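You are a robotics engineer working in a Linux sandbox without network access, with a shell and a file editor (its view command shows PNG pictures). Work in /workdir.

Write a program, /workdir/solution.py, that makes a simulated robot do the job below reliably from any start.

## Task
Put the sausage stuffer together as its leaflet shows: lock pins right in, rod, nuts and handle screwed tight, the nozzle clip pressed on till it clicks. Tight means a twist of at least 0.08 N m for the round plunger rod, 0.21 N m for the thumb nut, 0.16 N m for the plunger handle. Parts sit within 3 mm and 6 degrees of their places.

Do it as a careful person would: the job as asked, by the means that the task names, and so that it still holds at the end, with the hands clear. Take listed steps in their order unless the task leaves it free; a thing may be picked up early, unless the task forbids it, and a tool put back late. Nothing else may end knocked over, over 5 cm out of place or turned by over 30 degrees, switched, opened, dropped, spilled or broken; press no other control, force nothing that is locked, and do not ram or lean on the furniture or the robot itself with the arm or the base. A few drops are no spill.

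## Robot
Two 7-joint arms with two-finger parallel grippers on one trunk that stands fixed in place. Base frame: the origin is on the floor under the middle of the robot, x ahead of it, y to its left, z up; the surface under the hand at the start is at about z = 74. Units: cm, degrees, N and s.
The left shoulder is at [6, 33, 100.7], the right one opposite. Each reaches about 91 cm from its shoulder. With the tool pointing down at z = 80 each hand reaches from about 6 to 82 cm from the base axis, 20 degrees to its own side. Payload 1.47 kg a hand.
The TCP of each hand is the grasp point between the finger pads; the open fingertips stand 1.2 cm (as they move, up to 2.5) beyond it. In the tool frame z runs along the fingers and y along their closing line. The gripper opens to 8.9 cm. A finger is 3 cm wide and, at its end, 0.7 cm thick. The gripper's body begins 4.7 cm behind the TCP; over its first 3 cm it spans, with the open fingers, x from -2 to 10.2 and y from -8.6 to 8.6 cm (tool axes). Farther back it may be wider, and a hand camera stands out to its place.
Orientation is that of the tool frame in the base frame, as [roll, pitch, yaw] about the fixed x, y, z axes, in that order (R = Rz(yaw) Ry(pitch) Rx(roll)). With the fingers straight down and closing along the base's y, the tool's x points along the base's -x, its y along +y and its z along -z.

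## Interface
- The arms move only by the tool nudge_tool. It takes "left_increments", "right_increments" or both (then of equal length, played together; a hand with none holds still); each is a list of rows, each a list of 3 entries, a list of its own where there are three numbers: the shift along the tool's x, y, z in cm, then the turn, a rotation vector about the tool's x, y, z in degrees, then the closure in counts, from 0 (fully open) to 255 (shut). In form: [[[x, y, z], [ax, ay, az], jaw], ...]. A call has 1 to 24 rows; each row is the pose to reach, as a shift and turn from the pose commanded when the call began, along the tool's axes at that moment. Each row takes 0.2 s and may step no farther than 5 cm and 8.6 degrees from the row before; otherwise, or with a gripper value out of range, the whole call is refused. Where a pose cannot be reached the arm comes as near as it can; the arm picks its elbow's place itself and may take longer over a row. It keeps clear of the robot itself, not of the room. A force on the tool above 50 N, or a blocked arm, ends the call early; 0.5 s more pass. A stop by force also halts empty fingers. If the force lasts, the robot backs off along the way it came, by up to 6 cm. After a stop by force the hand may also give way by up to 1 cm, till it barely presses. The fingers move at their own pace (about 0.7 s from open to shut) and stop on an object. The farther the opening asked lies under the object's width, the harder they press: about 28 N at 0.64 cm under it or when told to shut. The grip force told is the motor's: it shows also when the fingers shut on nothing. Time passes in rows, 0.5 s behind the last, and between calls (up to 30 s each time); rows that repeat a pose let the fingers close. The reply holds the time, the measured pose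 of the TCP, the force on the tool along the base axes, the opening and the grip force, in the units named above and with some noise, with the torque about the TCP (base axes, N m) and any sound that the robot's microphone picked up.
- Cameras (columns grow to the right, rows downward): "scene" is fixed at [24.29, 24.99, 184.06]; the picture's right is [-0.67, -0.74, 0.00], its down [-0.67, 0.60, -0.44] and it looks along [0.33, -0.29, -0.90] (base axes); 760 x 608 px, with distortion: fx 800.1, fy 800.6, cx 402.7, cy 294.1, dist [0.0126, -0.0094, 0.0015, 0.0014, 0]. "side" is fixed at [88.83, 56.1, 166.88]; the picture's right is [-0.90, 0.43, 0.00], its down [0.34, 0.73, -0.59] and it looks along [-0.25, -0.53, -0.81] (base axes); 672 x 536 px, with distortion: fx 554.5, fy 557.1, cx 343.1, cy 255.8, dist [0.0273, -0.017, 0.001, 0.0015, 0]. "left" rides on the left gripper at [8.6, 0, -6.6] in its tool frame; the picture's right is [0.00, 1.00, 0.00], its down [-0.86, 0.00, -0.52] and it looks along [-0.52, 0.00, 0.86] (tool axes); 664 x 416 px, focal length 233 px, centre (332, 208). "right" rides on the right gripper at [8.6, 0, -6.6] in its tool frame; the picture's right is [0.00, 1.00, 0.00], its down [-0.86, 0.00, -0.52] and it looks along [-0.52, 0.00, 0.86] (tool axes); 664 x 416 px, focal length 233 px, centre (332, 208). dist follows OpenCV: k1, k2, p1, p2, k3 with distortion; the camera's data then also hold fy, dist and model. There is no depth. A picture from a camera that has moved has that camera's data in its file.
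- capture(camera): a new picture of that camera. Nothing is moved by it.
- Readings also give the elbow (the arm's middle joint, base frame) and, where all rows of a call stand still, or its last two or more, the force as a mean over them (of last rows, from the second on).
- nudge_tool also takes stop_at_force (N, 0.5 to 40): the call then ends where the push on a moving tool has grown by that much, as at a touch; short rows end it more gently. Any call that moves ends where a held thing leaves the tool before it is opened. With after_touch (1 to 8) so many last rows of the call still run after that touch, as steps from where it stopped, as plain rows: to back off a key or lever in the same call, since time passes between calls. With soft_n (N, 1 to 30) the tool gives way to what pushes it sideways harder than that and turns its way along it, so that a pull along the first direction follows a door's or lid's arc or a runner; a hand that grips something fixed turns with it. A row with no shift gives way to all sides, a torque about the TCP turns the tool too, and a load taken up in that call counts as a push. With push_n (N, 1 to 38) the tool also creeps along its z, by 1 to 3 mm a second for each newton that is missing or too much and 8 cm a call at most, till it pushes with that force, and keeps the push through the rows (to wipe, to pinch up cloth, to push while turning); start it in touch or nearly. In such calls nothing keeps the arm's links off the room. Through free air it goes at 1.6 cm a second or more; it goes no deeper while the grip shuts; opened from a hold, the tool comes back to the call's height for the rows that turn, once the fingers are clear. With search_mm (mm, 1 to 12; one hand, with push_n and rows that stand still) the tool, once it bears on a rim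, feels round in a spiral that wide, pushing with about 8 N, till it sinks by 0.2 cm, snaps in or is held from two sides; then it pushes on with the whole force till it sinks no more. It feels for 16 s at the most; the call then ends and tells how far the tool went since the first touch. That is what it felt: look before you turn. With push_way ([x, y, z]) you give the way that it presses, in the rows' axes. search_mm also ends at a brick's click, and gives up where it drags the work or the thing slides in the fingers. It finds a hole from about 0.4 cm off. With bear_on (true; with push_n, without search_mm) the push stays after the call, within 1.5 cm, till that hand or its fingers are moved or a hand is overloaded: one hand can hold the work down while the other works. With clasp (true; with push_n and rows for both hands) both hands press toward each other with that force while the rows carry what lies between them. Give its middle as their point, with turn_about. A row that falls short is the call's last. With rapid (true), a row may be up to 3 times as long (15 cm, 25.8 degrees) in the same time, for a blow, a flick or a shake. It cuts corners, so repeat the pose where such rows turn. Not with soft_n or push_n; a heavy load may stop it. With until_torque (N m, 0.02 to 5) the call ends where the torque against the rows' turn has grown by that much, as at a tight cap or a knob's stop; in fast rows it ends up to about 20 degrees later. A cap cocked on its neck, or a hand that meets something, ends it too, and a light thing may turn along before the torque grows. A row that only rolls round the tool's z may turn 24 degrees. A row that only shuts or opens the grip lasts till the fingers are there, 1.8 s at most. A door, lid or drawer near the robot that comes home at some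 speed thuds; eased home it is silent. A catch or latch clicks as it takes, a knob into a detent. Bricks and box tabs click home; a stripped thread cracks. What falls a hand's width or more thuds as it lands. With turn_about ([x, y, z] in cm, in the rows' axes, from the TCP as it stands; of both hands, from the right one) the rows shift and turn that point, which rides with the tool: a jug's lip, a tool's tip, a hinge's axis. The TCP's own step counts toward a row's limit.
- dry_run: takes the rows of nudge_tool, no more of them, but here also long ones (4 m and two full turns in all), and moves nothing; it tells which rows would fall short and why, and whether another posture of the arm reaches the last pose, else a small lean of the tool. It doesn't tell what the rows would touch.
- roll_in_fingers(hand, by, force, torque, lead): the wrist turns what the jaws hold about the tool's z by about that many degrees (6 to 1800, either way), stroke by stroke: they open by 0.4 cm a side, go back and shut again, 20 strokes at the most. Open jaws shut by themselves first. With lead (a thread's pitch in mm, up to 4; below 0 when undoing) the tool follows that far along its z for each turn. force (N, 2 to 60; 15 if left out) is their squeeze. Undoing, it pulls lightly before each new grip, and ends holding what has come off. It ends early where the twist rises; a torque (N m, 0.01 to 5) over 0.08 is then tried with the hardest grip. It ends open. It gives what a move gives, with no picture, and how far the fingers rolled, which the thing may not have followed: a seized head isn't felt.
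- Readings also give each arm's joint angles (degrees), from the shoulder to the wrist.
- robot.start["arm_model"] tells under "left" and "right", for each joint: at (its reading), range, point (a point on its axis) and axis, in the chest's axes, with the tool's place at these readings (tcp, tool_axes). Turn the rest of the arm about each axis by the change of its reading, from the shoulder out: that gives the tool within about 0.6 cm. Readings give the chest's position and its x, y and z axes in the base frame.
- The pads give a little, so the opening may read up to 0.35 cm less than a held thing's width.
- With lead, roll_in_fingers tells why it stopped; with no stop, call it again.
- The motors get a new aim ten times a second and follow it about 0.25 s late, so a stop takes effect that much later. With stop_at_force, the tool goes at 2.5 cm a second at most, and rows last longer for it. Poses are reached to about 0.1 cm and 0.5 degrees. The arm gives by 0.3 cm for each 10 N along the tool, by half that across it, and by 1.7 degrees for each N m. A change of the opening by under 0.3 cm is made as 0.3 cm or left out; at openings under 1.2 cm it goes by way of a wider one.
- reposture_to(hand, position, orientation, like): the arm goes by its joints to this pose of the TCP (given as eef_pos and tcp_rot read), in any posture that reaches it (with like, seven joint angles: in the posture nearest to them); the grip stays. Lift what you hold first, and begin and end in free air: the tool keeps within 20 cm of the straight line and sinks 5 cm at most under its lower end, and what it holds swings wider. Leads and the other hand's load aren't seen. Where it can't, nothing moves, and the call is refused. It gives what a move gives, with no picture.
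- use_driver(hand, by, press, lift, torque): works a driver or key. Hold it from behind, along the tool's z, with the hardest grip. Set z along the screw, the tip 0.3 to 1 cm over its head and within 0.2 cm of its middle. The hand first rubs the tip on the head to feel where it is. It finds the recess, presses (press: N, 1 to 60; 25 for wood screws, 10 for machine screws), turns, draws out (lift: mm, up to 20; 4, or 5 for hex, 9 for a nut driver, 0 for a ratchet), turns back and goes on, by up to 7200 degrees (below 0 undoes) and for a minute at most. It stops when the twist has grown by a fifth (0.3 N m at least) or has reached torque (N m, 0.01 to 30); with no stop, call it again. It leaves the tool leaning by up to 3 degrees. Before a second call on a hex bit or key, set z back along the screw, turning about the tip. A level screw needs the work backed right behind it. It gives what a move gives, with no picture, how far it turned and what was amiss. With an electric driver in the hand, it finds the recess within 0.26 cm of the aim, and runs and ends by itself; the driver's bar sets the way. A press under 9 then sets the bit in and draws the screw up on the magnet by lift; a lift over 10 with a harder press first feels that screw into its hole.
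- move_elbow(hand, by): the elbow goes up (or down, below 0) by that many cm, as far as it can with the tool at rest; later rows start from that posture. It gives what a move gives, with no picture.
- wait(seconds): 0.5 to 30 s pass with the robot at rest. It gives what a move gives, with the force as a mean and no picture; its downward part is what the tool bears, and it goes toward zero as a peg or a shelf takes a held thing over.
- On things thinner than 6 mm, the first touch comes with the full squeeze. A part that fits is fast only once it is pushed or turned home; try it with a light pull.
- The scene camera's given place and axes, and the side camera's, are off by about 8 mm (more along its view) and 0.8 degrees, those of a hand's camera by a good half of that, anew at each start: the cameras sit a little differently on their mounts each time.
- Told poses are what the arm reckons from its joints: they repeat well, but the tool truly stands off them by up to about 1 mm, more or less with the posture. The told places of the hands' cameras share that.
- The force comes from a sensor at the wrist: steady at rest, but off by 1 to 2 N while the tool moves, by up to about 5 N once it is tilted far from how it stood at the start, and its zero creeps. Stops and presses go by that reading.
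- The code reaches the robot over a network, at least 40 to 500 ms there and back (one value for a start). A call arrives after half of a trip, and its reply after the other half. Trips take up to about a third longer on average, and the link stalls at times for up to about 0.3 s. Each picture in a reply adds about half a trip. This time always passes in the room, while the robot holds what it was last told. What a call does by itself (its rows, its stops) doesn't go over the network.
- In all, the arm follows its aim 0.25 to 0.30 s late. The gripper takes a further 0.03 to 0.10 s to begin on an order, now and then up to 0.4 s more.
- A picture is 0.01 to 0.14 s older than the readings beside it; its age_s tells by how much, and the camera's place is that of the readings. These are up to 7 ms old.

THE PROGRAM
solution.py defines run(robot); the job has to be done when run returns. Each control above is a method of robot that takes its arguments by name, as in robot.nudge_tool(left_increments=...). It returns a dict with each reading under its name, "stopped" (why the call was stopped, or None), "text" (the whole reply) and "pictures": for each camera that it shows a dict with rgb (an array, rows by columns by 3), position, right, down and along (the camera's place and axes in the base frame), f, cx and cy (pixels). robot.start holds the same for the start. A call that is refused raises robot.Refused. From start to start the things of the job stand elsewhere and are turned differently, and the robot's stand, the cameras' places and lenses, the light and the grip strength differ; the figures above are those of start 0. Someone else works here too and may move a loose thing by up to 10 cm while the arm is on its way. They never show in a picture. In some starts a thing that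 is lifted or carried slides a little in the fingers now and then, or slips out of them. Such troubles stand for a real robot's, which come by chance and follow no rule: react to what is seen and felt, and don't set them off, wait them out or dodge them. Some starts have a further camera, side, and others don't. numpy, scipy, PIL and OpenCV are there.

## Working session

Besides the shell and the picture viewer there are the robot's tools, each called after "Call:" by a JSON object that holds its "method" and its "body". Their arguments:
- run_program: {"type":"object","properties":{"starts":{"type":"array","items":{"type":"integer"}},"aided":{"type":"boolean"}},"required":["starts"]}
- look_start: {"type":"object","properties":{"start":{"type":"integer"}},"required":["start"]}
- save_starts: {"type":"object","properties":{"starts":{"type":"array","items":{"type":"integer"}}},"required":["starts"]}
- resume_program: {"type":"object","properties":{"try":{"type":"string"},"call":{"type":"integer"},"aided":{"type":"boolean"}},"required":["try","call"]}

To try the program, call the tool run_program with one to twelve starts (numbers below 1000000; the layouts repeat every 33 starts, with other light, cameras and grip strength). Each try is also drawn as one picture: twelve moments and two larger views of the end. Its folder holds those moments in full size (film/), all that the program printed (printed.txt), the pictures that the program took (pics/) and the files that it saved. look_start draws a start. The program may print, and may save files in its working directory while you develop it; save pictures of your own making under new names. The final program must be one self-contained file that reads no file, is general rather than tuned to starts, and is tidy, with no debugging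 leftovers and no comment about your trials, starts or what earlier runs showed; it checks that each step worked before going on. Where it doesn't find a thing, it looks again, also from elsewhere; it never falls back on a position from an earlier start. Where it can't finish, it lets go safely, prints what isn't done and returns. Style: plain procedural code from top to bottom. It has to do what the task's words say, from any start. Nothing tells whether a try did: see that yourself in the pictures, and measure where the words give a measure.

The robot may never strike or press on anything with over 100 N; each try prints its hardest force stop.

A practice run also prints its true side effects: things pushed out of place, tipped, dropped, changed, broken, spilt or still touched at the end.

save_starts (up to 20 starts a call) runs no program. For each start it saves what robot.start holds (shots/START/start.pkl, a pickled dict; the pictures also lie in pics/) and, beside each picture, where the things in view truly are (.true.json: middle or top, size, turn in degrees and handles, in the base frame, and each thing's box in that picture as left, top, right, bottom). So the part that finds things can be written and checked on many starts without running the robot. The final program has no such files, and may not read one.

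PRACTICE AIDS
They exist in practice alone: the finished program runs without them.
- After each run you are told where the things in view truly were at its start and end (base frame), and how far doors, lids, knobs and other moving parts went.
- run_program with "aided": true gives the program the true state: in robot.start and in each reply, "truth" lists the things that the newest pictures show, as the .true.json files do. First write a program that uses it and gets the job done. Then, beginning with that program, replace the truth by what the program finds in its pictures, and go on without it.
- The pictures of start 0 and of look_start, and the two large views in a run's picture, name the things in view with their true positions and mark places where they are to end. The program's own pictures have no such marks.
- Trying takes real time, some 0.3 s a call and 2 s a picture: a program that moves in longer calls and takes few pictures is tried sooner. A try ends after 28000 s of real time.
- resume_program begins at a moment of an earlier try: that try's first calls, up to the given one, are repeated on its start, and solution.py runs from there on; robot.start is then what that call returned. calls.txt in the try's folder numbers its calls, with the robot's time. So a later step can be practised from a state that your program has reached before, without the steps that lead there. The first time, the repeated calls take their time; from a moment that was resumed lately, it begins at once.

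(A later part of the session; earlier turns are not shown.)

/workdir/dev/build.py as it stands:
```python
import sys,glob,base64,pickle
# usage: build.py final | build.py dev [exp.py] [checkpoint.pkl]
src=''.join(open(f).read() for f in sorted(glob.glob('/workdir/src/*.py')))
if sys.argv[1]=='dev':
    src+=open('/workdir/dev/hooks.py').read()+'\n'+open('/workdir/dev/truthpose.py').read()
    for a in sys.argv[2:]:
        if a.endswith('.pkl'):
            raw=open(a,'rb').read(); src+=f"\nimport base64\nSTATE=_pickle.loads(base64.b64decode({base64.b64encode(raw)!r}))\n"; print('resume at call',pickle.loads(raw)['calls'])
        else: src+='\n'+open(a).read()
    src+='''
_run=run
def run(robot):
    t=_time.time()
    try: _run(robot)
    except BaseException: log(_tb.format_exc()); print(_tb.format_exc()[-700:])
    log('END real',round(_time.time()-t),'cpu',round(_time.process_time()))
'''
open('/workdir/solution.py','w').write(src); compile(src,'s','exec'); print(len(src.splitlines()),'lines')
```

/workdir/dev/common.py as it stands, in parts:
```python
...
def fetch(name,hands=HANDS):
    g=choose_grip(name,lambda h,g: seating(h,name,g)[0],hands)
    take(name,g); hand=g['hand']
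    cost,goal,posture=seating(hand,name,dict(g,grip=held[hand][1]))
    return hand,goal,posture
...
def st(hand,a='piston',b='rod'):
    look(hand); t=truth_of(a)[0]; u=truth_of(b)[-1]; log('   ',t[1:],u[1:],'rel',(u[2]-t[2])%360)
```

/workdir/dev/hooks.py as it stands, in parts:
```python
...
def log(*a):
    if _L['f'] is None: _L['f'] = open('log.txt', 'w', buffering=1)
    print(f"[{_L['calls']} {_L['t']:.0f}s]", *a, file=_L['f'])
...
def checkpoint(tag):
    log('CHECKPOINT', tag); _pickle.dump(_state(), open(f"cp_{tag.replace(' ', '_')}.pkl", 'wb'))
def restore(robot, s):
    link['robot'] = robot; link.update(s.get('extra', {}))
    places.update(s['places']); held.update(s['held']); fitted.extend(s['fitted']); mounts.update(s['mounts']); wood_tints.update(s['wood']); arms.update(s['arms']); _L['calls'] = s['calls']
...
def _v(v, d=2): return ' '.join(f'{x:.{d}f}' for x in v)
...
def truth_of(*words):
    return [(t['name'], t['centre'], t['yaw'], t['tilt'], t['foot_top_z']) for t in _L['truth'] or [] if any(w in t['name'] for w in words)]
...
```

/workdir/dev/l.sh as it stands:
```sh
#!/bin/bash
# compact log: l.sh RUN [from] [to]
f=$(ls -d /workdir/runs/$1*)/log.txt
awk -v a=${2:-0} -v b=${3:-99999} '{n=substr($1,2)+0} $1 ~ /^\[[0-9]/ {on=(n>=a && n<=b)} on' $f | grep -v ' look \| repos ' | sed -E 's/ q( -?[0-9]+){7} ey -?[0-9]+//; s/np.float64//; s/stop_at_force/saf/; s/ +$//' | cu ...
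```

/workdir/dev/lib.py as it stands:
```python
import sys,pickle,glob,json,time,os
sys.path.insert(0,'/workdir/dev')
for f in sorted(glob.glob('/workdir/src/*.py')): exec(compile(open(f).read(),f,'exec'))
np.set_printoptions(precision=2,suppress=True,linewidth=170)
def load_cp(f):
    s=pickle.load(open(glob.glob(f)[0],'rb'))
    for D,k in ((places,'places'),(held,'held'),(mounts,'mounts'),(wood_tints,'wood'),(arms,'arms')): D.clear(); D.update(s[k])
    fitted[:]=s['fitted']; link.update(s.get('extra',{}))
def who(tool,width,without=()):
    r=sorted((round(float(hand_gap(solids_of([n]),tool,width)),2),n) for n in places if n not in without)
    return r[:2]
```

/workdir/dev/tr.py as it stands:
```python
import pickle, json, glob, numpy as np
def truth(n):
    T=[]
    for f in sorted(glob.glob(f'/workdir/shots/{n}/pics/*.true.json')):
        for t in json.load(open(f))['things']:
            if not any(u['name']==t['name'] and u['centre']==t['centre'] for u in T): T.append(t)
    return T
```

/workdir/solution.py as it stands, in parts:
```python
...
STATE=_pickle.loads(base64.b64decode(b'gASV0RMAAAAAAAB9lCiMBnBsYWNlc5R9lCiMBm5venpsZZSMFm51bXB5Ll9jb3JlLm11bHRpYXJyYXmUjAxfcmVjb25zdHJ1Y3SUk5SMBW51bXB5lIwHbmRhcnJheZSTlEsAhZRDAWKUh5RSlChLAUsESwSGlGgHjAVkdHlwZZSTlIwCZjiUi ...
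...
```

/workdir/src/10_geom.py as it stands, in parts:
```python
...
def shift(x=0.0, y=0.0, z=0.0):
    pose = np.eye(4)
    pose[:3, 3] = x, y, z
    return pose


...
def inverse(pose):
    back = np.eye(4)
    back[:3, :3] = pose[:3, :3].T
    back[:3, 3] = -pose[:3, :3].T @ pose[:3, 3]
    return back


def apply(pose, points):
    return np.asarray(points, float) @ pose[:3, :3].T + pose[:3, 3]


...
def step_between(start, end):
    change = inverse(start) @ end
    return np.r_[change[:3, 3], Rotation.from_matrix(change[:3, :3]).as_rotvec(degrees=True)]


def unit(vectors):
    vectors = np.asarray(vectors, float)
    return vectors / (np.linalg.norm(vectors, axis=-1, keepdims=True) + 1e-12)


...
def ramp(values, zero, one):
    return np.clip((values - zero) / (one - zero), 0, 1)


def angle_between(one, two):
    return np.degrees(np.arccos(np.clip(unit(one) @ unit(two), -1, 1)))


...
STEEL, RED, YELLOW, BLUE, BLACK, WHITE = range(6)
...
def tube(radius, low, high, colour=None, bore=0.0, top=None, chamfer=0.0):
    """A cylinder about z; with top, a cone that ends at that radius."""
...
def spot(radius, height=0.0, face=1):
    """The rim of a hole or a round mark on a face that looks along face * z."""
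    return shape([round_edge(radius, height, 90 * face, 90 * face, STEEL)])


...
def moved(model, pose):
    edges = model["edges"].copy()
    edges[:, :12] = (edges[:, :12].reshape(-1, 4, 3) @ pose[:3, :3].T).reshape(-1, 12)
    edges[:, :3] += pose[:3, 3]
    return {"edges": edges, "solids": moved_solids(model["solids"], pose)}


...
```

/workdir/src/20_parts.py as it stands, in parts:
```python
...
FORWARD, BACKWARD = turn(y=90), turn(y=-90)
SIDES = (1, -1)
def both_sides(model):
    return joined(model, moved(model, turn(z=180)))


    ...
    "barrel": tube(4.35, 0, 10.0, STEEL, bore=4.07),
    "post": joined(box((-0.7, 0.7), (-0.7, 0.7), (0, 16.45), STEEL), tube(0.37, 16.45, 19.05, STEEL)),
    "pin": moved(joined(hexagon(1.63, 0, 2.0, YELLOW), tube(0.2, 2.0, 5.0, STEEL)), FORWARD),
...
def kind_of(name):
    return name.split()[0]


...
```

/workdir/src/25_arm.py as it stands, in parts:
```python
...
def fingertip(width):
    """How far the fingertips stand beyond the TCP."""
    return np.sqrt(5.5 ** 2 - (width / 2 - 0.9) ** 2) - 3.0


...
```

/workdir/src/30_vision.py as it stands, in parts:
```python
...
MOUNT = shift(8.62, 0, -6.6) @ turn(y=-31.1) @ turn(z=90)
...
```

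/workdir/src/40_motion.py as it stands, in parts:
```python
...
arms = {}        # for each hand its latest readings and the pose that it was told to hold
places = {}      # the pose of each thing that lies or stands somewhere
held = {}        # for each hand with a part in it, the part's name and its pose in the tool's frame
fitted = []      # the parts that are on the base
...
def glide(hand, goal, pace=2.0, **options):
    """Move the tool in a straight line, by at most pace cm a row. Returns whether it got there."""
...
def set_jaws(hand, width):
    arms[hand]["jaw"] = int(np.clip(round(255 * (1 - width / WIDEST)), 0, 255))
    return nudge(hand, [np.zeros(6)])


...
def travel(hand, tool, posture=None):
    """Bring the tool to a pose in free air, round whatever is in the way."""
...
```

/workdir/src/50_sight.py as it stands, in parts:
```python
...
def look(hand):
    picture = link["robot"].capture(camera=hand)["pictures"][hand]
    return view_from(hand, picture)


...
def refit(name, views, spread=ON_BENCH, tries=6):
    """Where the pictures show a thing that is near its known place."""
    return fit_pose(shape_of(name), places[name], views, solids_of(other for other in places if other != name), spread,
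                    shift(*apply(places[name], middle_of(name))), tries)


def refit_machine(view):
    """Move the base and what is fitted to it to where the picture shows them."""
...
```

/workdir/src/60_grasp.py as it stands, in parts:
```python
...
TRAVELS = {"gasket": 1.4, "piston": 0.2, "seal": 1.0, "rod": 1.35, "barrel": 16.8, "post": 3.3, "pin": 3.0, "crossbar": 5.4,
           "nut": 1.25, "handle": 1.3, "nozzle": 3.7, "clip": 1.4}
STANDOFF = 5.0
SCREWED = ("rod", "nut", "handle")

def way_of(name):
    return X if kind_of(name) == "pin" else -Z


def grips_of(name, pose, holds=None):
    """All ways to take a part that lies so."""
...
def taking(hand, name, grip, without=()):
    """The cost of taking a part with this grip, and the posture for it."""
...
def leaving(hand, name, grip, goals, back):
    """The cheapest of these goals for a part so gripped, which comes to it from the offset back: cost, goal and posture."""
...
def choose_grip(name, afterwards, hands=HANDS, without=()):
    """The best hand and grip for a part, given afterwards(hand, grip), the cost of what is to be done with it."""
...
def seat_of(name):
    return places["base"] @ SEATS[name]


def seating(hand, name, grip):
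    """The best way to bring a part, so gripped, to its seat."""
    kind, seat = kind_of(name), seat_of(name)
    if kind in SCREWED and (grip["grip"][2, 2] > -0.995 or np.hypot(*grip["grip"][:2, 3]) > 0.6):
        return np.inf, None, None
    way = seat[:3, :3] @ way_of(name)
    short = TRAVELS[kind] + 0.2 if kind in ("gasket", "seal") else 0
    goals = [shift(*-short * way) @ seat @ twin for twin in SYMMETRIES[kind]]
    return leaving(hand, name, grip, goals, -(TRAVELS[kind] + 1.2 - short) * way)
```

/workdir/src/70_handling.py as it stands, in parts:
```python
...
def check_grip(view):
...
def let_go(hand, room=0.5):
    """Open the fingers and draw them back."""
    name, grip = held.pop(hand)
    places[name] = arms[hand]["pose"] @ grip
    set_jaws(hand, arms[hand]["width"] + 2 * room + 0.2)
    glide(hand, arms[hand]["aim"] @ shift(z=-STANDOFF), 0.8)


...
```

```bash
cd /workdir; python3 - <<'E'
p='/workdir/src/60_grasp.py'; s=open(p).read()
s=s.replace('''def seating(hand, name, grip):''','''def blindness(name, grip, way):
    """The cost of a grip from which the camera cannot watch the part's leading end go in."""
    eye = apply(inverse(grip["grip"]), MOUNT[:3, 3])
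    point = np.array(LEADING.get(kind_of(name), (0.0, 0.0, 0.0))) + (kind_of(name) == "barrel") * 4.4 * unit(eye * (1, 1, 0))
    off_axis, off_middle = angle_between(point - eye, way), angle_between(apply(grip["grip"], point) - MOUNT[:3, 3], MOUNT[:3, 2])
    return 4 * ramp(off_axis, 22, 10) + 4 * ramp(off_axis, 55, 85) ** 2 + 6 * ramp(off_middle, 30, 42)


def seating(hand, name, grip):''')
s=s.replace('''    return leaving(hand, name, grip, goals, -(TRAVELS[kind] + 1.2 - short) * way)''','''    cost, goal, posture = leaving(hand, name, grip, goals, -(TRAVELS[kind] + 1.2 - short) * way)
    return cost + (blindness(name, grip, way_of(name)) if kind in LEADING else 0), goal, posture''')
s=s.replace('STANDOFF = 5.0\n','LEADING = {"barrel": (0.0, 0, 0), "post": (0.0, 0, 0), "pin": (5.0, 0, 0), "nozzle": (0.0, 0, 0)}\nSTANDOFF = 5.0\n')
open(p,'w').write(s)
E
cat >> dev/common.py <<'E'
def off(hand,name,goal): log('  at',_v(step_between(goal,arms[hand]['pose']@held[hand][1])))
def tool_for(hand,goal,way,up): return shift(*-up*way)@goal@inverse(held[hand][1])
def align(hand,name,goal,up,target='base',n=2):
    way=places['base'][:3,:3]@way_of(name); rel=inverse(places[target])@goal
    for k in range(n):
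        glide(hand,tool_for(hand,goal,way,up),0.7,stop_at_force=4)
        v=look(hand); check_grip(v); refit_machine(v)
        if target!='base': places[target]=refit(target,[v],(0.15,0.15,0,0,0,0))[0]
        goal=places[target]@rel
        log('err',_v(step_between(shift(*-up*way)@goal,arms[hand]['pose']@held[hand][1])),truth_of(kind_of(name)))
    glide(hand,tool_for(hand,goal,way,up),0.7)
    return goal,way
E
cat > dev/exp2.py <<'E'
def run(robot):
    restore(robot,STATE)
    let_go('left'); 
    set_jaws('right',4); glide('right',arms['right']['aim']@shift(z=-5),0.8)
    places['rod']=places['piston']@shift(z=3.4); fitted.append('rod')
    checkpoint('rod_done')
    name='barrel'
    hand,goal,posture=fetch(name)
    travel(hand,tool_for(hand,goal,-Z,18),posture)
    checkpoint('barrel_high')
    goal,way=align(hand,name,goal,3.3,'piston')
    checkpoint('barrel_over')
    glide(hand,tool_for(hand,goal,way,-0.2),0.15,stop_at_force=4); off(hand,name,goal)
    st(hand,'piston','barrel')
    checkpoint('barrel_on')
E
python3 dev/build.py dev dev/common.py dev/exp2.py runs/014_start8/cp_t.pkl
```

```text
resume at call 194
1401 lines
```

Call:
{"method": "resume_program", "body": {"try": "014_start8", "call": 194, "aided": true}}

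```text
start 8: the program ran to its end; ended at 314 s after 25 calls; force stops 0; side effects: stuffer barrel is still touched; picture: runs/015_start8/film.png
truly, at the start (base frame, cm): stuffer base middle [64.7, -1.8, 77.7], turned -88.0 degrees; yellow gasket middle [46.8, -21.9, 75.5], turned -89.0 degrees; white piston middle [77.7, -36.5, 76.3], turned 137.0 degrees; blue seal middle [47.0, -33.4, 75.6], turned -89.0 degrees; steel barrel middle [72.5, -21.4, 79.0], turned -95.0 degrees; square post middle [73.2, 25.0, 84.3], turned -92.0 degrees; lock pin middle [51.5, 10.1, 74.8], turned -97.0 degrees; square post middle [72.9, 15.0, 84.3], turned -92.0 degrees; lock pin middle [50.0, 2.2, 74.8], turned -73.0 degrees; red crossbar middle [62.6, -26.7, 74.7], turned -93.0 degrees; white nozzle middle [54.0, 35.0, 76.8], turned -125.0 degrees; thumb nut middle [45.6, -4.8, 74.9], turned 36.0 degrees; thumb nut middle [49.8, -12.8, 74.9], turned -94.0 degrees; round plunger rod middle [73.0, 20.0, 81.1], turned -92.0 degrees; plunger handle middle [64.7, 18.5, 75.1], turned -76.0 degrees; nozzle clip middle [40.8, 20.2, 74.7], turned -23.0 degrees
truly, at the end (base frame, cm): stuffer base middle [60.7, -0.9, 77.7], turned -89.0 degrees; yellow gasket middle [60.7, -0.9, 80.3], turned -166.0 degrees; white piston middle [60.9, -0.8, 83.7], turned -75.0 degrees; blue seal middle [60.9, -0.8, 82.8], turned 135.0 degrees; steel barrel middle [60.3, -0.8, 88.2], turned -74.0 degrees; square post middle [73.2, 25.0, 84.3], turned -92.0 degrees; lock pin middle [51.0, 18.1, 74.8], turned -96.0 degrees; square post middle [72.9, 15.0, 84.3], turned -92.0 degrees; lock pin middle [45.1, 9.1, 74.8], turned -72.0 degrees; red crossbar middle [62.6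, -26.7, 74.7], turned -93.0 degrees; white nozzle middle [54.0, 35.0, 76.8], turned -125.0 degrees; thumb nut middle [45.6, -4.8, 74.9], turned 36.0 degrees; thumb nut middle [49.8, -12.8, 74.9], turned -94.0 degrees; round plunger rod middle [60.9, -0.8, 91.2], turned -158.0 degrees; plunger handle middle [64.7, 18.5, 75.1], turned -76.0 degrees; nozzle clip middle [40.8, 20.2, 74.7], turned -23.0 degrees
```

```bash
cd /workdir; W=220 dev/l.sh 015 199
```

```text
[200 286s] nudge r 1r j0  55.97 -3.62 87.04 | 178.8 74.9 -151.2 F -0.9 0.5 2.1 T -0.17 0.23 -0.12 w 8.84 0.1
[203 290s] refit barrel 72.42 -21.35 73.98 | 0.0 -0.0 -5.0 moved -0.08 0.05 -0.02 share 0.80
[204 291s] nudge r 1r j0  69.72 -21.83 85.19 | 179.8 45.1 -170.1 F -0.3 -0.5 1.8 T 0.02 0.15 0.05 w 8.84 0.1
[205 293s] nudge r 8r j0 {'saf': 8} 72.57 -21.31 82.38 | 179.8 45.1 -170.1 F 0.1 -0.5 1.8 T -0.02 0.13 0.04 w 8.84 0.2
[206 295s] nudge r 1r j255  72.55 -21.34 82.39 | 179.8 45.1 -170.1 F -1.2 -0.3 1.9 T -0.03 0.17 0.01 w 8.71 27.8
[207 296s] nudge r 3r j255  72.58 -21.30 84.36 | 179.9 45.1 -170.1 F -0.2 -0.3 -1.0 T 0.00 0.18 0.04 w 8.71 27.6
[208 296s] held barrel change -0.04 0.04 0.09 0.03 0.05 0.28 share 0.77
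[212 303s] CHECKPOINT barrel_high
[213 309s] nudge r 22r j255 {'saf': 4} 60.68 -0.73 92.28 | -178.4 45.0 -148.5 F -0.2 0.5 -1.4 T -0.12 0.11 -0.05 w 8.71 27.8
[214 309s] held barrel change -0.01 -0.00 0.02 -0.04 0.19 0.19 share 0.89
[214 309s] machine moved 0.04 0.12 0.10 0.00 0.00 0.32 share 0.60
[214 309s] refit piston 60.85 -0.71 81.50 | 0.3 0.4 0.6 moved -0.26 -0.13 -0.00 share 0.66
[214 309s] err 0.25 -0.06 -0.05 -0.19 0.19 -0.61 [('steel barrel', [60.6, -0.8, 88.9], -75.0, 1, [83.8, 94.0])]
[215 310s] nudge r 1r j255 {'saf': 4} 60.43 -0.75 92.39 | -178.4 45.0 -148.0 F -0.3 0.5 -1.5 T -0.12 0.10 -0.05 w 8.71 28.0
[216 310s] held barrel change -0.01 -0.00 0.00 -0.00 0.04 -0.01 share 0.85
[216 310s] machine moved -0.04 0.01 0.03 0.00 0.00 -0.05 share 0.68
[216 310s] refit piston 60.79 -0.71 81.53 | 0.3 0.4 0.5 moved -0.01 -0.01 -0.00 share 0.67
[216 310s] err 0.05 -0.04 0.03 -0.21 0.22 -0.06 [('steel barrel', [60.4, -0.9, 89.0], -74.0, 1, [83.9, 94.1])]
[217 312s] nudge r 1r j255  60.36 -0.71 92.41 | -178.4 45.0 -148.0 F -0.2 0.1 -1.4 T -0.09 0.11 -0.02 w 8.71 27.6
[217 312s] CHECKPOINT barrel_over
[218 314s] nudge r 24r j255 {'saf': 4} 60.37 -0.79 91.61 | -178.5 45.2 -148.1 F -0.5 0.2 -0.3 T -0.12 0.10 -0.06 w 8.71 27.5  STOP row 9 (right hand): force as was asked; the commanded pose now lies on the row's line, as
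[218 314s]   at 0.01 -0.03 2.55 -0.08 0.05 -0.09
[219 314s]     ([60.9, -0.8, 83.7], -75.0, 0, [81.4, 86.0]) ([60.3, -0.8, 88.2], -74.0, 1, [83.1, 93.4]) rel 1.0
[219 314s] CHECKPOINT barrel_on
[219 314s] END real 79 cpu 4
```

```bash
cd /workdir; python3 dev/v.py 015 "216 219" 2 760 barrel,piston,seal,gasket
```

```text
(no output)
```

View /workdir/tmp/a.png

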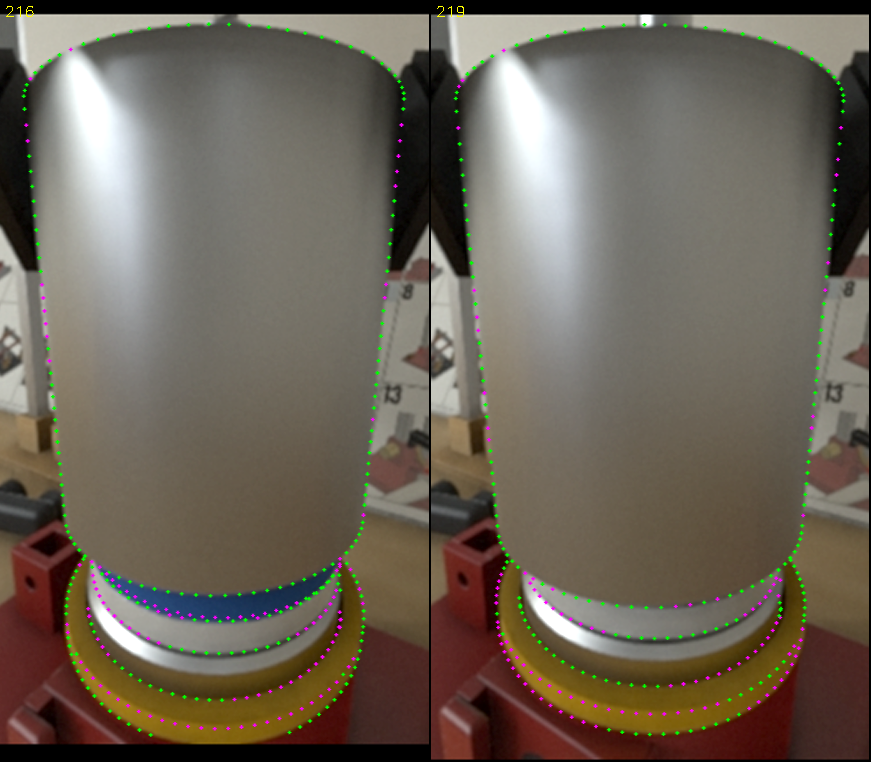

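```bash
cd /workdir; cat > dev/exp2.py <<'E'
def run(robot):
    restore(robot,STATE); hand='right'; name='barrel'
    for dx in (0.2,0.1,0.1,0.1,0.1):
        glide(hand,shift(dx,0,0.5)@arms[hand]['aim'],0.3); 
        z=arms[hand]['pose'][2,3]
        glide(hand,shift(0,0,-1.0)@arms[hand]['aim'],0.1,stop_at_force=6); st(hand,'piston','barrel')
        if z-arms[hand]['pose'][2,3]>0.85: break
    goal=seat_of(name); now=arms[hand]['pose']@held[hand][1]
    goal[:3,:3]=now[:3,:3]
    glide(hand,shift(0,0,-2.6)@arms[hand]['aim'],0.15,stop_at_force=6); st(hand,'piston','barrel'); off(hand,name,goal)
    checkpoint('barrel_on')
E
python3 dev/build.py dev dev/common.py dev/exp2.py runs/015_start8/cp_barrel_on.pkl
```

```text
resume at call 219
1397 lines
```

Call:
{"method": "resume_program", "body": {"try": "015_start8", "call": 219, "aided": true}}

```text
start 8: the program ran to its end; ended at 326 s after 8 calls; force stops 0; side effects: stuffer barrel is still touched; picture: runs/016_start8/film.png
truly, at the start (base frame, cm): stuffer base middle [64.7, -1.8, 77.7], turned -88.0 degrees; yellow gasket middle [46.8, -21.9, 75.5], turned -89.0 degrees; white piston middle [77.7, -36.5, 76.3], turned 137.0 degrees; blue seal middle [47.0, -33.4, 75.6], turned -89.0 degrees; steel barrel middle [72.5, -21.4, 79.0], turned -95.0 degrees; square post middle [73.2, 25.0, 84.3], turned -92.0 degrees; lock pin middle [51.5, 10.1, 74.8], turned -97.0 degrees; square post middle [72.9, 15.0, 84.3], turned -92.0 degrees; lock pin middle [50.0, 2.2, 74.8], turned -73.0 degrees; red crossbar middle [62.6, -26.7, 74.7], turned -93.0 degrees; white nozzle middle [54.0, 35.0, 76.8], turned -125.0 degrees; thumb nut middle [45.6, -4.8, 74.9], turned 36.0 degrees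; thumb nut middle [49.8, -12.8, 74.9], turned -94.0 degrees; round plunger rod middle [73.0, 20.0, 81.1], turned -92.0 degrees; plunger handle middle [64.7, 18.5, 75.1], turned -76.0 degrees; nozzle clip middle [40.8, 20.2, 74.7], turned -23.0 degrees
truly, at the end (base frame, cm): stuffer base middle [60.7, -0.9, 77.7], turned -89.0 degrees; yellow gasket middle [60.7, -0.9, 80.3], turned -166.0 degrees; white piston middle [60.8, -0.8, 83.7], turned -74.0 degrees; blue seal middle [60.7, -0.8, 82.8], turned 135.0 degrees; steel barrel middle [60.6, -0.8, 85.7], turned -74.0 degrees; square post middle [73.2, 25.0, 84.3], turned -92.0 degrees; lock pin middle [51.0, 18.1, 74.8], turned -96.0 degrees; square post middle [72.9, 15.0, 84.3], turned -92.0 degrees; lock pin middle [45.1, 9.1, 74.8], turned -72.0 degrees; red crossbar middle [62.6, -26.7, 74.7], turned -93.0 degrees; white nozzle middle [54.0, 35.0, 76.8], turned -125.0 degrees; thumb nut middle [45.6, -4.8, 74.9], turned 36.0 degrees; thumb nut middle [49.8, -12.8, 74.9], turned -94.0 degrees; round plunger rod middle [60.8, -0.8, 91.2], turned -158.0 degrees; plunger handle middle [64.7, 18.5, 75.1], turned -76.0 degrees; nozzle clip middle [40.8, 20.2, 74.7], turned -23.0 degrees
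```

```bash
cd /workdir; W=170 dev/l.sh 016 199
```

```text
[220 315s] nudge r 2r j255  60.50 -0.77 92.11 | -178.4 45.2 -148.1 F -0.4 0.4 -1.5 T -0.13 0.10 -0.06 w 8.71 28.1
[221 318s] nudge r 10r j255 {'saf': 6} 60.54 -0.70 91.58 | -178.5 45.2 -148.1 F -0.6 0.5 -0.5 T -0.12 0.12 -0.05 w 8.71 28.0  STOP row 10 (right hand): force as was asked
[222 318s]     ([60.9, -0.8, 83.7], -75.0, 0, [81.4, 86.0]) ([60.5, -0.8, 88.2], -74.0, 1, [83.1, 93.3]) rel 1.0
[223 319s] nudge r 2r j255  60.67 -0.72 92.04 | -178.5 45.2 -148.1 F -0.6 0.6 -1.4 T -0.13 0.08 -0.08 w 8.71 28.2
[224 322s] nudge r 10r j255 {'saf': 6} 60.60 -0.81 91.03 | -178.5 45.1 -148.1 F -0.6 0.4 -1.3 T -0.13 0.09 -0.06 w 8.71 27.3
[225 322s]     ([60.9, -0.8, 83.7], -75.0, 0, [81.4, 86.0]) ([60.6, -0.8, 87.6], -74.0, 2, [82.4, 92.9]) rel 1.0
[226 326s] nudge r 18r j255 {'saf': 6} 60.65 -0.70 89.10 | -178.5 45.2 -148.1 F 0.2 0.4 0.0 T -0.09 0.07 -0.08 w 8.71 28.0  STOP row 18 (right hand): force as was asked; 
[227 326s]     ([60.8, -0.8, 83.7], -74.0, 0, [81.4, 86.0]) ([60.6, -0.8, 85.7], -74.0, 1, [80.6, 90.8]) rel 0.0
[227 326s]   at -0.01 -0.04 0.04 0.03 -0.10 -0.00
[227 326s] CHECKPOINT barrel_on
[227 326s] END real 31 cpu 1
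```

```bash
cd /workdir; cat > dev/exp2.py <<'E'
def run(robot):
    restore(robot,STATE)
    let_go('right'); places['barrel']=seat_of('barrel'); fitted.append('barrel'); places['piston']=seat_of('piston'); places['seal']=seat_of('seal'); places['rod']=seat_of('rod')
    checkpoint('barrel_done')
    name='post 2'
    hand,goal,posture=fetch(name)
    travel(hand,tool_for(hand,goal,-Z,5.5),posture)
    checkpoint('post_high')
    goal,way=align(hand,name,goal,3.8)
    checkpoint('post_over')
    glide(hand,tool_for(hand,goal,way,2.3),0.1,stop_at_force=3); off(hand,name,goal)
    st(hand,'base','post')
    checkpoint('post_on')
E
python3 dev/build.py dev dev/common.py dev/exp2.py runs/016_start8/cp_barrel_on.pkl
```

```text
resume at call 227
1399 lines
```

Call:
{"method": "resume_program", "body": {"try": "016_start8", "call": 227, "aided": true}}

```text
start 8: the program ran to its end; ended at 357 s after 22 calls; force stops 0; side effects: stuffer post1 is still touched; picture: runs/017_start8/film.png
truly, at the start (base frame, cm): stuffer base middle [64.7, -1.8, 77.7], turned -88.0 degrees; yellow gasket middle [46.8, -21.9, 75.5], turned -89.0 degrees; white piston middle [77.7, -36.5, 76.3], turned 137.0 degrees; blue seal middle [47.0, -33.4, 75.6], turned -89.0 degrees; steel barrel middle [72.5, -21.4, 79.0], turned -95.0 degrees; square post middle [73.2, 25.0, 84.3], turned -92.0 degrees; lock pin middle [51.5, 10.1, 74.8], turned -97.0 degrees; square post middle [72.9, 15.0, 84.3], turned -92.0 degrees; lock pin middle [50.0, 2.2, 74.8], turned -73.0 degrees; red crossbar middle [62.6, -26.7, 74.7], turned -93.0 degrees; white nozzle middle [54.0, 35.0, 76.8], turned -125.0 degrees; thumb nut middle [45.6, -4.8, 74.9], turned 36.0 degrees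; thumb nut middle [49.8, -12.8, 74.9], turned -94.0 degrees; round plunger rod middle [73.0, 20.0, 81.1], turned -92.0 degrees; plunger handle middle [64.7, 18.5, 75.1], turned -76.0 degrees; nozzle clip middle [40.8, 20.2, 74.7], turned -23.0 degrees
truly, at the end (base frame, cm): stuffer base middle [60.7, -0.9, 77.7], turned -89.0 degrees; yellow gasket middle [60.7, -0.9, 80.3], turned -166.0 degrees; white piston middle [60.7, -0.8, 83.7], turned -75.0 degrees; blue seal middle [60.7, -0.9, 82.8], turned 135.0 degrees; steel barrel middle [60.6, -0.9, 85.6], turned -75.0 degrees; square post middle [73.2, 25.0, 84.3], turned -92.0 degrees; lock pin middle [51.0, 18.1, 74.8], turned -96.0 degrees; square post middle [60.6, -8.9, 87.5], turned -89.0 degrees; lock pin middle [45.1, 9.1, 74.8], turned -72.0 degrees; red crossbar middle [62.6, -26.7, 74.7], turned -93.0 degrees; white nozzle middle [54.0, 35.0, 76.8], turned -125.0 degrees; thumb nut middle [45.6, -4.8, 74.9], turned 36.0 degrees; thumb nut middle [49.8, -12.8, 74.9], turned -94.0 degrees; round plunger rod middle [60.7, -0.8, 91.2], turned -158.0 degrees; plunger handle middle [64.7, 18.5, 75.1], turned -76.0 degrees; nozzle clip middle [40.8, 20.2, 74.7], turned -23.0 degrees
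```

```bash
cd /workdir; W=250 dev/l.sh 017 199; ls runs/017*/v*.png
```

```text
[228 327s] nudge r 1r j0  60.67 -0.79 89.11 | -178.5 45.2 -148.1 F 0.4 0.0 1.8 T -0.14 0.12 -0.04 w 8.88 0.2
[229 329s] nudge r 7r j0  57.56 -2.57 92.58 | -178.5 45.2 -148.1 F -0.6 0.4 1.3 T -0.10 0.05 -0.06 w 8.88 0.0
[229 329s] CHECKPOINT barrel_done
[229 329s] grip post 2 ('left', '72.64 15.01 89.74 | 180.0 15.0 178.0', (1.99)) cpu 0.2
[231 333s] nudge l 1r j175  34.04 31.36 104.07 | -179.8 0.1 -0.1 F 0.2 0.1 0.1 T -0.01 0.04 -0.01 w 2.6 0.1
[234 339s] refit post 2 72.83 14.94 74.77 | 0.0 -0.0 -2.5 moved -0.07 -0.06 -0.00 share 0.87
[235 340s] nudge l 1r j175  71.49 14.98 93.65 | 180.0 14.8 177.5 F 0.1 -0.1 0.6 T 0.02 0.03 0.00 w 2.6 0.1
[236 342s] nudge l 8r j175 {'saf': 8} 72.55 14.97 89.74 | 180.0 14.7 177.5 F 0.1 -0.1 0.2 T 0.02 0.02 0.00 w 2.6 0.0
[237 343s] nudge l 1r j255  72.56 15.01 89.80 | 180.0 14.7 177.5 F 0.0 0.2 0.1 T -0.01 0.05 -0.01 w 1.41 28.0
[238 345s] nudge l 6r j255  72.58 14.94 94.30 | -179.9 15.1 177.5 F 0.1 0.1 -2.7 T -0.01 0.02 -0.01 w 1.41 28.1
[239 345s] held post 2 change -0.10 0.02 0.06 0.25 0.29 0.33 share 0.94
[242 349s] CHECKPOINT post_high
[243 350s] nudge l 3r j255 {'saf': 4} 60.27 -8.81 94.53 | -179.9 15.5 -179.1 F 0.1 -0.1 -2.2 T 0.01 0.04 0.00 w 1.41 28.0
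[244 350s] held post 2 change -0.02 0.00 0.01 -0.02 0.07 0.23 share 0.93
[244 350s] machine moved 0.06 -0.08 -0.07 0.00 0.00 -0.52 share 0.76
[244 350s] err 0.08 0.21 0.13 0.39 0.19 0.19 [('square post', [73.2, 25.0, 84.3], -92.0, 0, [74.8, 93.9]), ('square post', [60.6, -8.8, 89.1], -89.0, 1, [79.5, 98.6])]
[245 352s] nudge l 1r j255 {'saf': 4} 60.13 -8.97 94.47 | -179.9 15.5 -179.2 F 0.0 0.1 -2.4 T -0.01 0.02 -0.01 w 1.41 27.6
[246 352s] held post 2 change -0.01 -0.01 0.01 0.01 0.03 0.11 share 0.94
[246 352s] machine moved -0.04 -0.00 -0.00 0.00 0.00 -0.00 share 0.77
[246 352s] err -0.02 0.05 0.06 0.40 0.22 -0.02 [('square post', [73.2, 25.0, 84.3], -92.0, 0, [74.8, 93.9]), ('square post', [60.6, -9.0, 89.0], -89.0, 1, [79.4, 98.6])]
[247 353s] nudge l 1r j255  60.05 -8.95 94.43 | -179.6 15.5 -179.1 F -0.3 0.1 -2.8 T -0.01 -0.02 -0.01 w 1.41 27.7
[247 353s] CHECKPOINT post_over
[248 357s] nudge l 16r j255 {'saf': 3} 60.16 -8.91 92.97 | -179.6 15.6 -179.1 F 0.1 0.1 -2.4 T -0.05 0.03 -0.01 w 1.41 27.8
[248 357s]   at 0.03 0.05 2.36 0.11 0.12 -0.00
[249 357s]     ([60.7, -0.9, 77.7], -89.0, 0, [74.0, 81.4]) ([60.6, -8.9, 87.5], -89.0, 1, [77.9, 97.1]) rel 0.0
[249 357s] CHECKPOINT post_on
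[249 357s] END real 63 cpu 2
runs/017_start8/v0234l.png
runs/017_start8/v0239l.png
runs/017_start8/v0244l.png
runs/017_start8/v0246l.png
runs/017_start8/v0249l.png
```

```bash
cd /workdir; python3 - <<'E'
import cv2,numpy as np
T=[]
for i,(x0,y0,x1,y1) in (('234',(250,60,414,330)),('239',(250,60,414,330)),('246',(250,60,414,330)),('249',(250,60,414,330))):
    im=cv2.imread(f'runs/017_start8/v0{i}l.png')[y0:y1,x0:x1]
    im=cv2.resize(im,None,fx=2.3,fy=2.3,interpolation=cv2.INTER_CUBIC)[::-1,::-1]
    T.append((255*(im/255.*1.5).clip(0,1)**0.8).astype(np.uint8))
cv2.imwrite('tmp/a.png',np.hstack(T))
E
```

```text
(no output)
```

View /workdir/tmp/a.png

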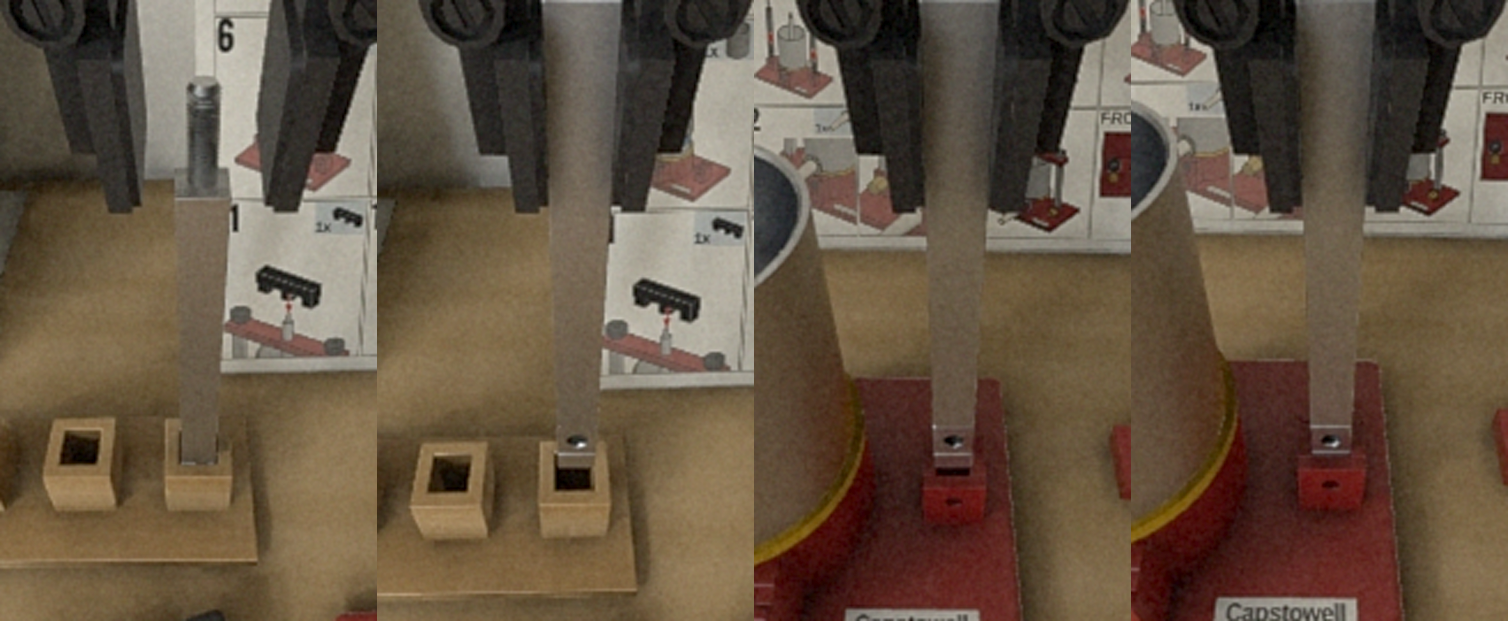

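```bash
cd /workdir; python3 - <<'E'
import sys; sys.path.insert(0,'dev')
from tr import truth
print([[int(t['yaw']) for t in truth(n) if t['name']=='square post'] for n in range(33)])
print({(t['name'],t['tilt']) for n in range(33) for t in truth(n)})
p='/workdir/src/60_grasp.py'; s=open(p).read()
s=s.replace('''    short = TRAVELS[kind] + 0.2 if kind in ("gasket", "seal") else 0
''','''    short = SHORT.get(kind, 0)
''').replace('STANDOFF = 5.0\n','SHORT = {"gasket": 1.6, "seal": 1.2, "pin": 1.4}\nSTANDOFF = 5.0\n')
open(p,'w').write(s)
p='/workdir/src/20_parts.py'; s=open(p).read()
s=s.replace('''tube(0.37, 16.45, 19.05, STEEL)),''','''tube(0.37, 16.45, 19.05, STEEL),
                   both_sides(moved(spot(0.3, 0.7), shift(z=2.1) @ BACKWARD))),''')
open(p,'w').write(s)
E
cat > dev/exp2.py <<'E'
def run(robot):
    restore(robot,STATE); hand='left'; name='post 2'
    glide(hand,shift(z=-2.6)@arms[hand]['aim'],0.2,stop_at_force=5); off(hand,name,seat_of(name))
    let_go(hand); places[name]=seat_of(name); fitted.append(name)
    name='post 1'
    hand,goal,posture=fetch(name)
    travel(hand,tool_for(hand,goal,-Z,5.0),posture)
    goal,way=align(hand,name,goal,3.8)
    glide(hand,tool_for(hand,goal,way,-0.2),0.2,stop_at_force=5); off(hand,name,goal)
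    let_go(hand); places[name]=seat_of(name); fitted.append(name)
    checkpoint('posts_done')
    for name in ('pin 1','pin 2'):
        hand,goal,posture=fetch(name); way=places['base'][:3,0]
        travel(hand,tool_for(hand,goal,way,2.8),posture)
        goal,way=align(hand,name,goal,2.0)
        checkpoint(name+'_over')
        glide(hand,tool_for(hand,goal,way,0),0.1,stop_at_force=4); off(hand,name,goal)
        look(hand); log(truth_of('pin'))
        checkpoint(name+'_on')
        tool=arms[hand]['aim']; held.pop(hand)
        set_jaws(hand,3.0); glide(hand,shift(*-3*way)@tool,0.7); set_jaws(hand,0); look(hand); log(truth_of('pin'))
        corner=max((apply(tool,(s*1.5,0,fingertip(0))) for s in SIDES),key=lambda p:p@way)
        push=shift(*apply(seat_of(name),(0,0,0.2))-corner)@tool
        glide(hand,shift(*-2.3*way)@push,0.5,stop_at_force=4)
        glide(hand,shift(*0.4*way)@push,0.12,stop_at_force=10); log('short',_v(push[:3,3]-arms[hand]['pose'][:3,3]))
        glide(hand,shift(*-2*way+3*Z)@push,0.7); look(hand); log(truth_of('pin','base'))
        places[name]=seat_of(name); fitted.append(name)
        checkpoint(name+'_done')
E
python3 dev/build.py dev dev/common.py dev/exp2.py runs/017_start8/cp_post_on.pkl
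```

```text
[[-99, -99], [-97, -97], [-90, -90], [-88, -88], [-90, -90], [-85, -85], [-87, -87], [-90, -90], [-92, -92], [-88, -88], [-77, -77], [-90, -90], [-87, -87], [-99, -99], [-90, -90], [-90, -90], [-105, -105], [-90, -90], [-90, -90], [-95, -95], [-87, -87], [-87, -87], [-86, -86], [-85, -85], [-85, -85], [-90, -90], [-85, -85], [-89, -89], [-96, -96], [-102, -102], [-87, -87], [-99, -99], [-88, -88]]
{('steel barrel', 0), ('round plunger rod', 0), ('blue seal', 0), ('plunger handle', 90), ('plunger handle', 0), ('red crossbar', 0), ('lock pin', 90), ('stuffer base', 0), ('white nozzle', 90), ('nozzle clip', 90), ('square post', 0), ('thumb nut', 0), ('yellow gasket', 0), ('white piston', 0)}
resume at call 249
1416 lines
```

Call:
{"method": "resume_program", "body": {"try": "017_start8", "call": 249, "aided": true}}

```text
start 8: the program ran to its end; ended at 413 s after 35 calls; force stops 0; side effects: stuffer pin0 is still touched; picture: runs/018_start8/film.png
truly, at the start (base frame, cm): stuffer base middle [64.7, -1.8, 77.7], turned -88.0 degrees; yellow gasket middle [46.8, -21.9, 75.5], turned -89.0 degrees; white piston middle [77.7, -36.5, 76.3], turned 137.0 degrees; blue seal middle [47.0, -33.4, 75.6], turned -89.0 degrees; steel barrel middle [72.5, -21.4, 79.0], turned -95.0 degrees; square post middle [73.2, 25.0, 84.3], turned -92.0 degrees; lock pin middle [51.5, 10.1, 74.8], turned -97.0 degrees; square post middle [72.9, 15.0, 84.3], turned -92.0 degrees; lock pin middle [50.0, 2.2, 74.8], turned -73.0 degrees; red crossbar middle [62.6, -26.7, 74.7], turned -93.0 degrees; white nozzle middle [54.0, 35.0, 76.8], turned -125.0 degrees; thumb nut middle [45.6, -4.8, 74.9], turned 36.0 degrees; thumb nut middle [49.8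, -12.8, 74.9], turned -94.0 degrees; round plunger rod middle [73.0, 20.0, 81.1], turned -92.0 degrees; plunger handle middle [64.7, 18.5, 75.1], turned -76.0 degrees; nozzle clip middle [40.8, 20.2, 74.7], turned -23.0 degrees
truly, at the end (base frame, cm): stuffer base middle [60.7, -0.9, 77.7], turned -89.0 degrees; yellow gasket middle [60.7, -0.9, 80.3], turned -166.0 degrees; white piston middle [60.7, -0.8, 83.7], turned -75.0 degrees; blue seal middle [60.7, -0.9, 82.8], turned 135.0 degrees; steel barrel middle [60.6, -0.9, 85.6], turned -75.0 degrees; square post middle [60.6, 7.3, 85.0], turned -89.0 degrees; lock pin middle [45.1, 16.7, 86.1], turned 92.0 degrees; square post middle [60.8, -9.1, 85.0], turned -89.0 degrees; lock pin middle [45.1, 9.1, 74.8], turned -72.0 degrees; red crossbar middle [62.6, -26.7, 74.7], turned -93.0 degrees; white nozzle middle [54.0, 35.0, 76.8], turned -125.0 degrees; thumb nut middle [45.6, -4.8, 74.9], turned 36.0 degrees; thumb nut middle [49.8, -12.8, 74.9], turned -94.0 degrees; round plunger rod middle [60.7, -0.8, 91.2], turned -158.0 degrees; plunger handle middle [64.7, 18.5, 75.1], turned -76.0 degrees; nozzle clip middle [40.8, 20.2, 74.7], turned -23.0 degrees
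= order("reposture_to", hand=hand, position=[float(value) for value in tool[:3, 3]], like=[float(value) for value in posture],
                  orientation=[float(value) for value in Rotation.from_matrix(tool[:3, :3]).as_euler("xyz", degrees=True)])
  File "solution.py", line 1251, in order
    try: r = _order(control, **kw)
             ~~~~~~^^^^^^^^^^^^^^^
  File "solution.py", line 621, in order
    reply = getattr(link["robot"], control)(**arguments)
           ~~~~~~~~~~~~^^
Refused: it found no way there; nothing moved
```

```bash
cd /workdir; W=250 dev/l.sh 018 199 | grep -v 'nudge.*r j[0-9]* *[0-9]'
```

```text
[250 360s]   at 0.02 -0.01 -0.10 0.02 -0.08 -0.03
[252 364s] grip post 1 ('left', '73.21 25.26 87.24 | 180.0 15.0 88.0', (0.67)) cpu 0.1
[257 373s] refit post 1 73.15 25.10 74.77 | -0.0 0.0 -0.1 moved -0.05 0.10 -0.00 share 0.87
[262 379s] held post 1 change -0.26 0.05 0.02 0.59 0.59 -0.00 share 0.92
[265 382s] held post 1 change -0.06 0.00 -0.01 -0.03 0.40 0.08 share 0.96
[265 382s] machine moved -0.11 -0.04 0.01 0.00 0.00 0.28 share 0.85
[265 382s] err 0.20 0.11 0.01 0.45 -0.01 -0.34 [('square post', [60.7, 7.3, 88.7], -90.0, 1, [79.2, 98.3]), ('square post', [60.8, -9.1, 85.0], -89.0, 0, [75.5, 94.6])]
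[267 384s] held post 1 change -0.04 -0.00 -0.01 -0.02 0.29 -0.00 share 0.96
[267 384s] machine moved 0.03 0.02 -0.01 0.00 0.00 0.08 share 0.83
[267 384s] err -0.08 -0.00 0.04 0.24 0.16 0.14 [('square post', [60.4, 7.3, 88.7], -89.0, 1, [79.2, 98.3]), ('square post', [60.8, -9.1, 85.0], -89.0, 0, [75.5, 94.6])]
[269 390s]   at 0.00 0.03 0.18 0.24 0.16 0.14
[271 393s] CHECKPOINT posts_done
[271 393s] grip pin 1 ('left', '49.05 18.26 76.97 | 180.0 15.0 172.2', (2.53)) cpu 0.2
[277 403s] refit pin 1 48.43 18.35 74.81 | 0.0 0.0 -5.6 moved -0.03 0.10 -0.00 share 0.92
[282 408s] held pin 1 change -0.06 0.03 0.01 -0.11 0.60 -0.03 share 0.90
[284 413s] REFUSED reposture_to it found no way there; nothing moved
[284 413s] Traceback (most recent call last):
  File "solution.py", line 1414, in run
    try: _run(robot)
         ~~~~^^^^^^^
  File "solution.py", line 1392, in run
    travel(hand,tool_for(hand,goal,way,2.8),posture)
    ~~~~~~^^^^^^^^^^^^^^^^^^^^^^^^^^^^^^^^^^^^^^^^^^
  File "solution.py", line 762, in travel
    repose(hand, tool, end)
    ~~~~~~^^^^^^^^^^^^^^^^^
  File "solution.py", line 739, in repose
    reply = order("reposture_to", hand=hand, position=[float(value) for value in tool[:3, 3]], like=[float(value) for value in posture],
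                  orientation=[float(value) for value in Rotation.from_matrix(tool[:3, :3]).as_euler("xyz", degrees=True)])
  File "solution.py", line 1251, in order
    try: r = _order(control, **kw)
             ~~~~~~^^^^^^^^^^^^^^^
  File "solution.py", line 621, in order
    reply = getattr(link["robot"], control)(**arguments)
           ~~~~~~~~~~~~^^
Refused: it found no way there; nothing moved

[284 413s] END real 100 cpu 3
```

```bash
cd /workdir; grep -E '^\[(27[2-9]|28[0-9])' runs/018*/log.txt | grep -E 'repos' | sed -E 's/F .* q/q/' ; cat > tmp/t8.py <<'E'
exec(open('/workdir/dev/lib.py').read())
load_cp('runs/018_start8/cp_posts_done.pkl')
name='pin 1'
g=choose_grip(name,lambda h,g: seating(h,name,g)[0]); print(g['posture'],g['total'])
c,goal,q=seating('left',name,g); print(c,q,goal@inverse(g['grip']))
for g in grips_of(name,places[name]):
    c,goal,q=seating('left',name,g); t=taking('left',name,g)
    if c<99: print(round(g['cost'],1),g['tool'][:3,2],g['tool'][:3,0],round(c,1),q,round(t[0],1),t[1])
E
python3 tmp/t8.py
```

```text
[273 395s] repos l   60.31 9.59 98.67 | 179.3 16.5 90.6 q 14 18 4 93 16 64 103 ey 29 dq 3  
[274 399s] repos l   55.42 14.83 101.07 | -178.4 -10.5 -46.1 q -2 2 21 110 3 58 -28 ey 31 dq 8  
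[275 402s] repos l   47.76 18.47 87.85 | 179.9 15.0 172.1 q 16 -6 4 145 -6 27 -163 ey 32 dq 5  
[276 403s] repos l   47.73 18.44 81.77 | 179.9 14.9 172.1 q 15 3 4 147 -12 16 -158 ey 31 dq 0  
[283 413s] repos l   46.49 17.66 88.48 | 158.6 3.7 0.5 q -32 -1 43 134 30 50 -7 ey 32 dq 7  
[284 413s] REFUSED reposture_to it found no way there; nothing moved
[   8.06   14.21    7.86  143.4   -27.14    8.56 -146.  ] 2.5299351976348112
2.221861474862325 [ -6.48  32.39  18.01 122.07  96.71  44.7  110.  ] [[-0.96  0.    0.27 56.51]
 [-0.23  0.49 -0.84  9.17]
 [-0.13 -0.87 -0.47 78.53]
 [ 0.    0.    0.    1.  ]]
0.8 [-0.5   0.07 -0.87] [-0.86  0.12  0.5 ] 5.6 [  3.51  57.62   1.36  75.18  51.59  90.96 146.  ] 1.2 [ -12.2    43.41   35.22   97.02  -17.07   77.05 -158.  ]
0.8 [-0.5   0.07 -0.87] [ 0.86 -0.12 -0.5 ] 8.5 [ -1.13  57.85   8.47  75.67  46.6   88.07 -32.  ] 0.2 [13.43 37.33  3.78 97.52  2.4  74.88  8.  ]
0.2 [-0.26  0.04 -0.97] [-0.96  0.13  0.26] 2.3 [  1.79  45.77   3.81  95.87  60.94  73.09 138.  ] 1.1 [ -13.51   30.86   33.43  114.76  -16.81   55.2  -158.  ]
0.2 [-0.26  0.04 -0.97] [ 0.96 -0.13 -0.26] 6.1 [  1.79  45.77   3.81  95.87  60.94  73.09 -42.  ] 0.0 [ 16.9   26.18   0.84 115.21   2.71  53.42   8.  ]
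0.0 [ 0.  0. -1.] [-0.99  0.14  0.  ] 2.1 [  7.17  37.11  -0.2  111.18  79.58  61.48 126.  ] 0.8 [ -13.45   21.51   31.33  130.58  -20.76   32.54 -154.  ]
0.0 [ 0.  0. -1.] [ 0.99 -0.14  0.  ] 6.1 [  7.17  37.11  -0.2  111.18  79.58  61.48 -54.  ] 0.0 [ 16.54  18.2    2.21 131.26  -1.36  30.56  12.  ]
0.2 [ 0.26 -0.04 -0.97] [-0.96  0.13 -0.26] 2.2 [ -6.48  32.39  18.01 122.07  96.71  44.7  110.  ] 0.1 [   8.06   14.21    7.86  143.4   -27.14    8.56 -146.  ]
0.2 [ 0.26 -0.04 -0.97] [ 0.96 -0.13  0.26] 6.2 [ -6.48  32.39  18.01 122.07  96.71  44.7  -70.  ] 0.1 [ 16.43  13.91   0.66 143.98 -19.25   7.72  28.  ]
0.8 [ 0.5  -0.07 -0.87] [-0.86  0.12 -0.5 ] 5.9 [  7.61  28.1    6.25 129.23 126.43  47.45  92.  ] 0.5 [ 10.77  19.91  22.1  148.7   49.93 -24.03 150.  ]
0.8 [ 0.5  -0.07 -0.87] [ 0.86 -0.12  0.5 ] 7.1 [  7.61  28.1    6.25 129.23 126.43  47.45 -88.  ] 0.2 [ 30.11  17.76  -0.98 151.87  30.48 -20.51 -10.  ]
1.3 [ 0.7  -0.1  -0.71] [-0.7   0.1  -0.71] 7.2 [ 21.07  39.69  28.2  121.86  67.28 -47.3  142.  ] inf None
1.3 [ 0.7  -0.1  -0.71] [ 0.7  -0.1   0.71] 5.5 [ 25.23  38.3   23.46 122.34  67.59 -44.81 -36.  ] 0.2 [ 25.14  28.74   4.36 156.72  21.25 -50.79  -0.  ]
2.0 [ 0.86 -0.12 -0.5 ] [ 0.5  -0.07  0.87] 0.7 [ 30.94  46.55  17.45 126.41  50.18 -63.77 -16.  ] inf None
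```

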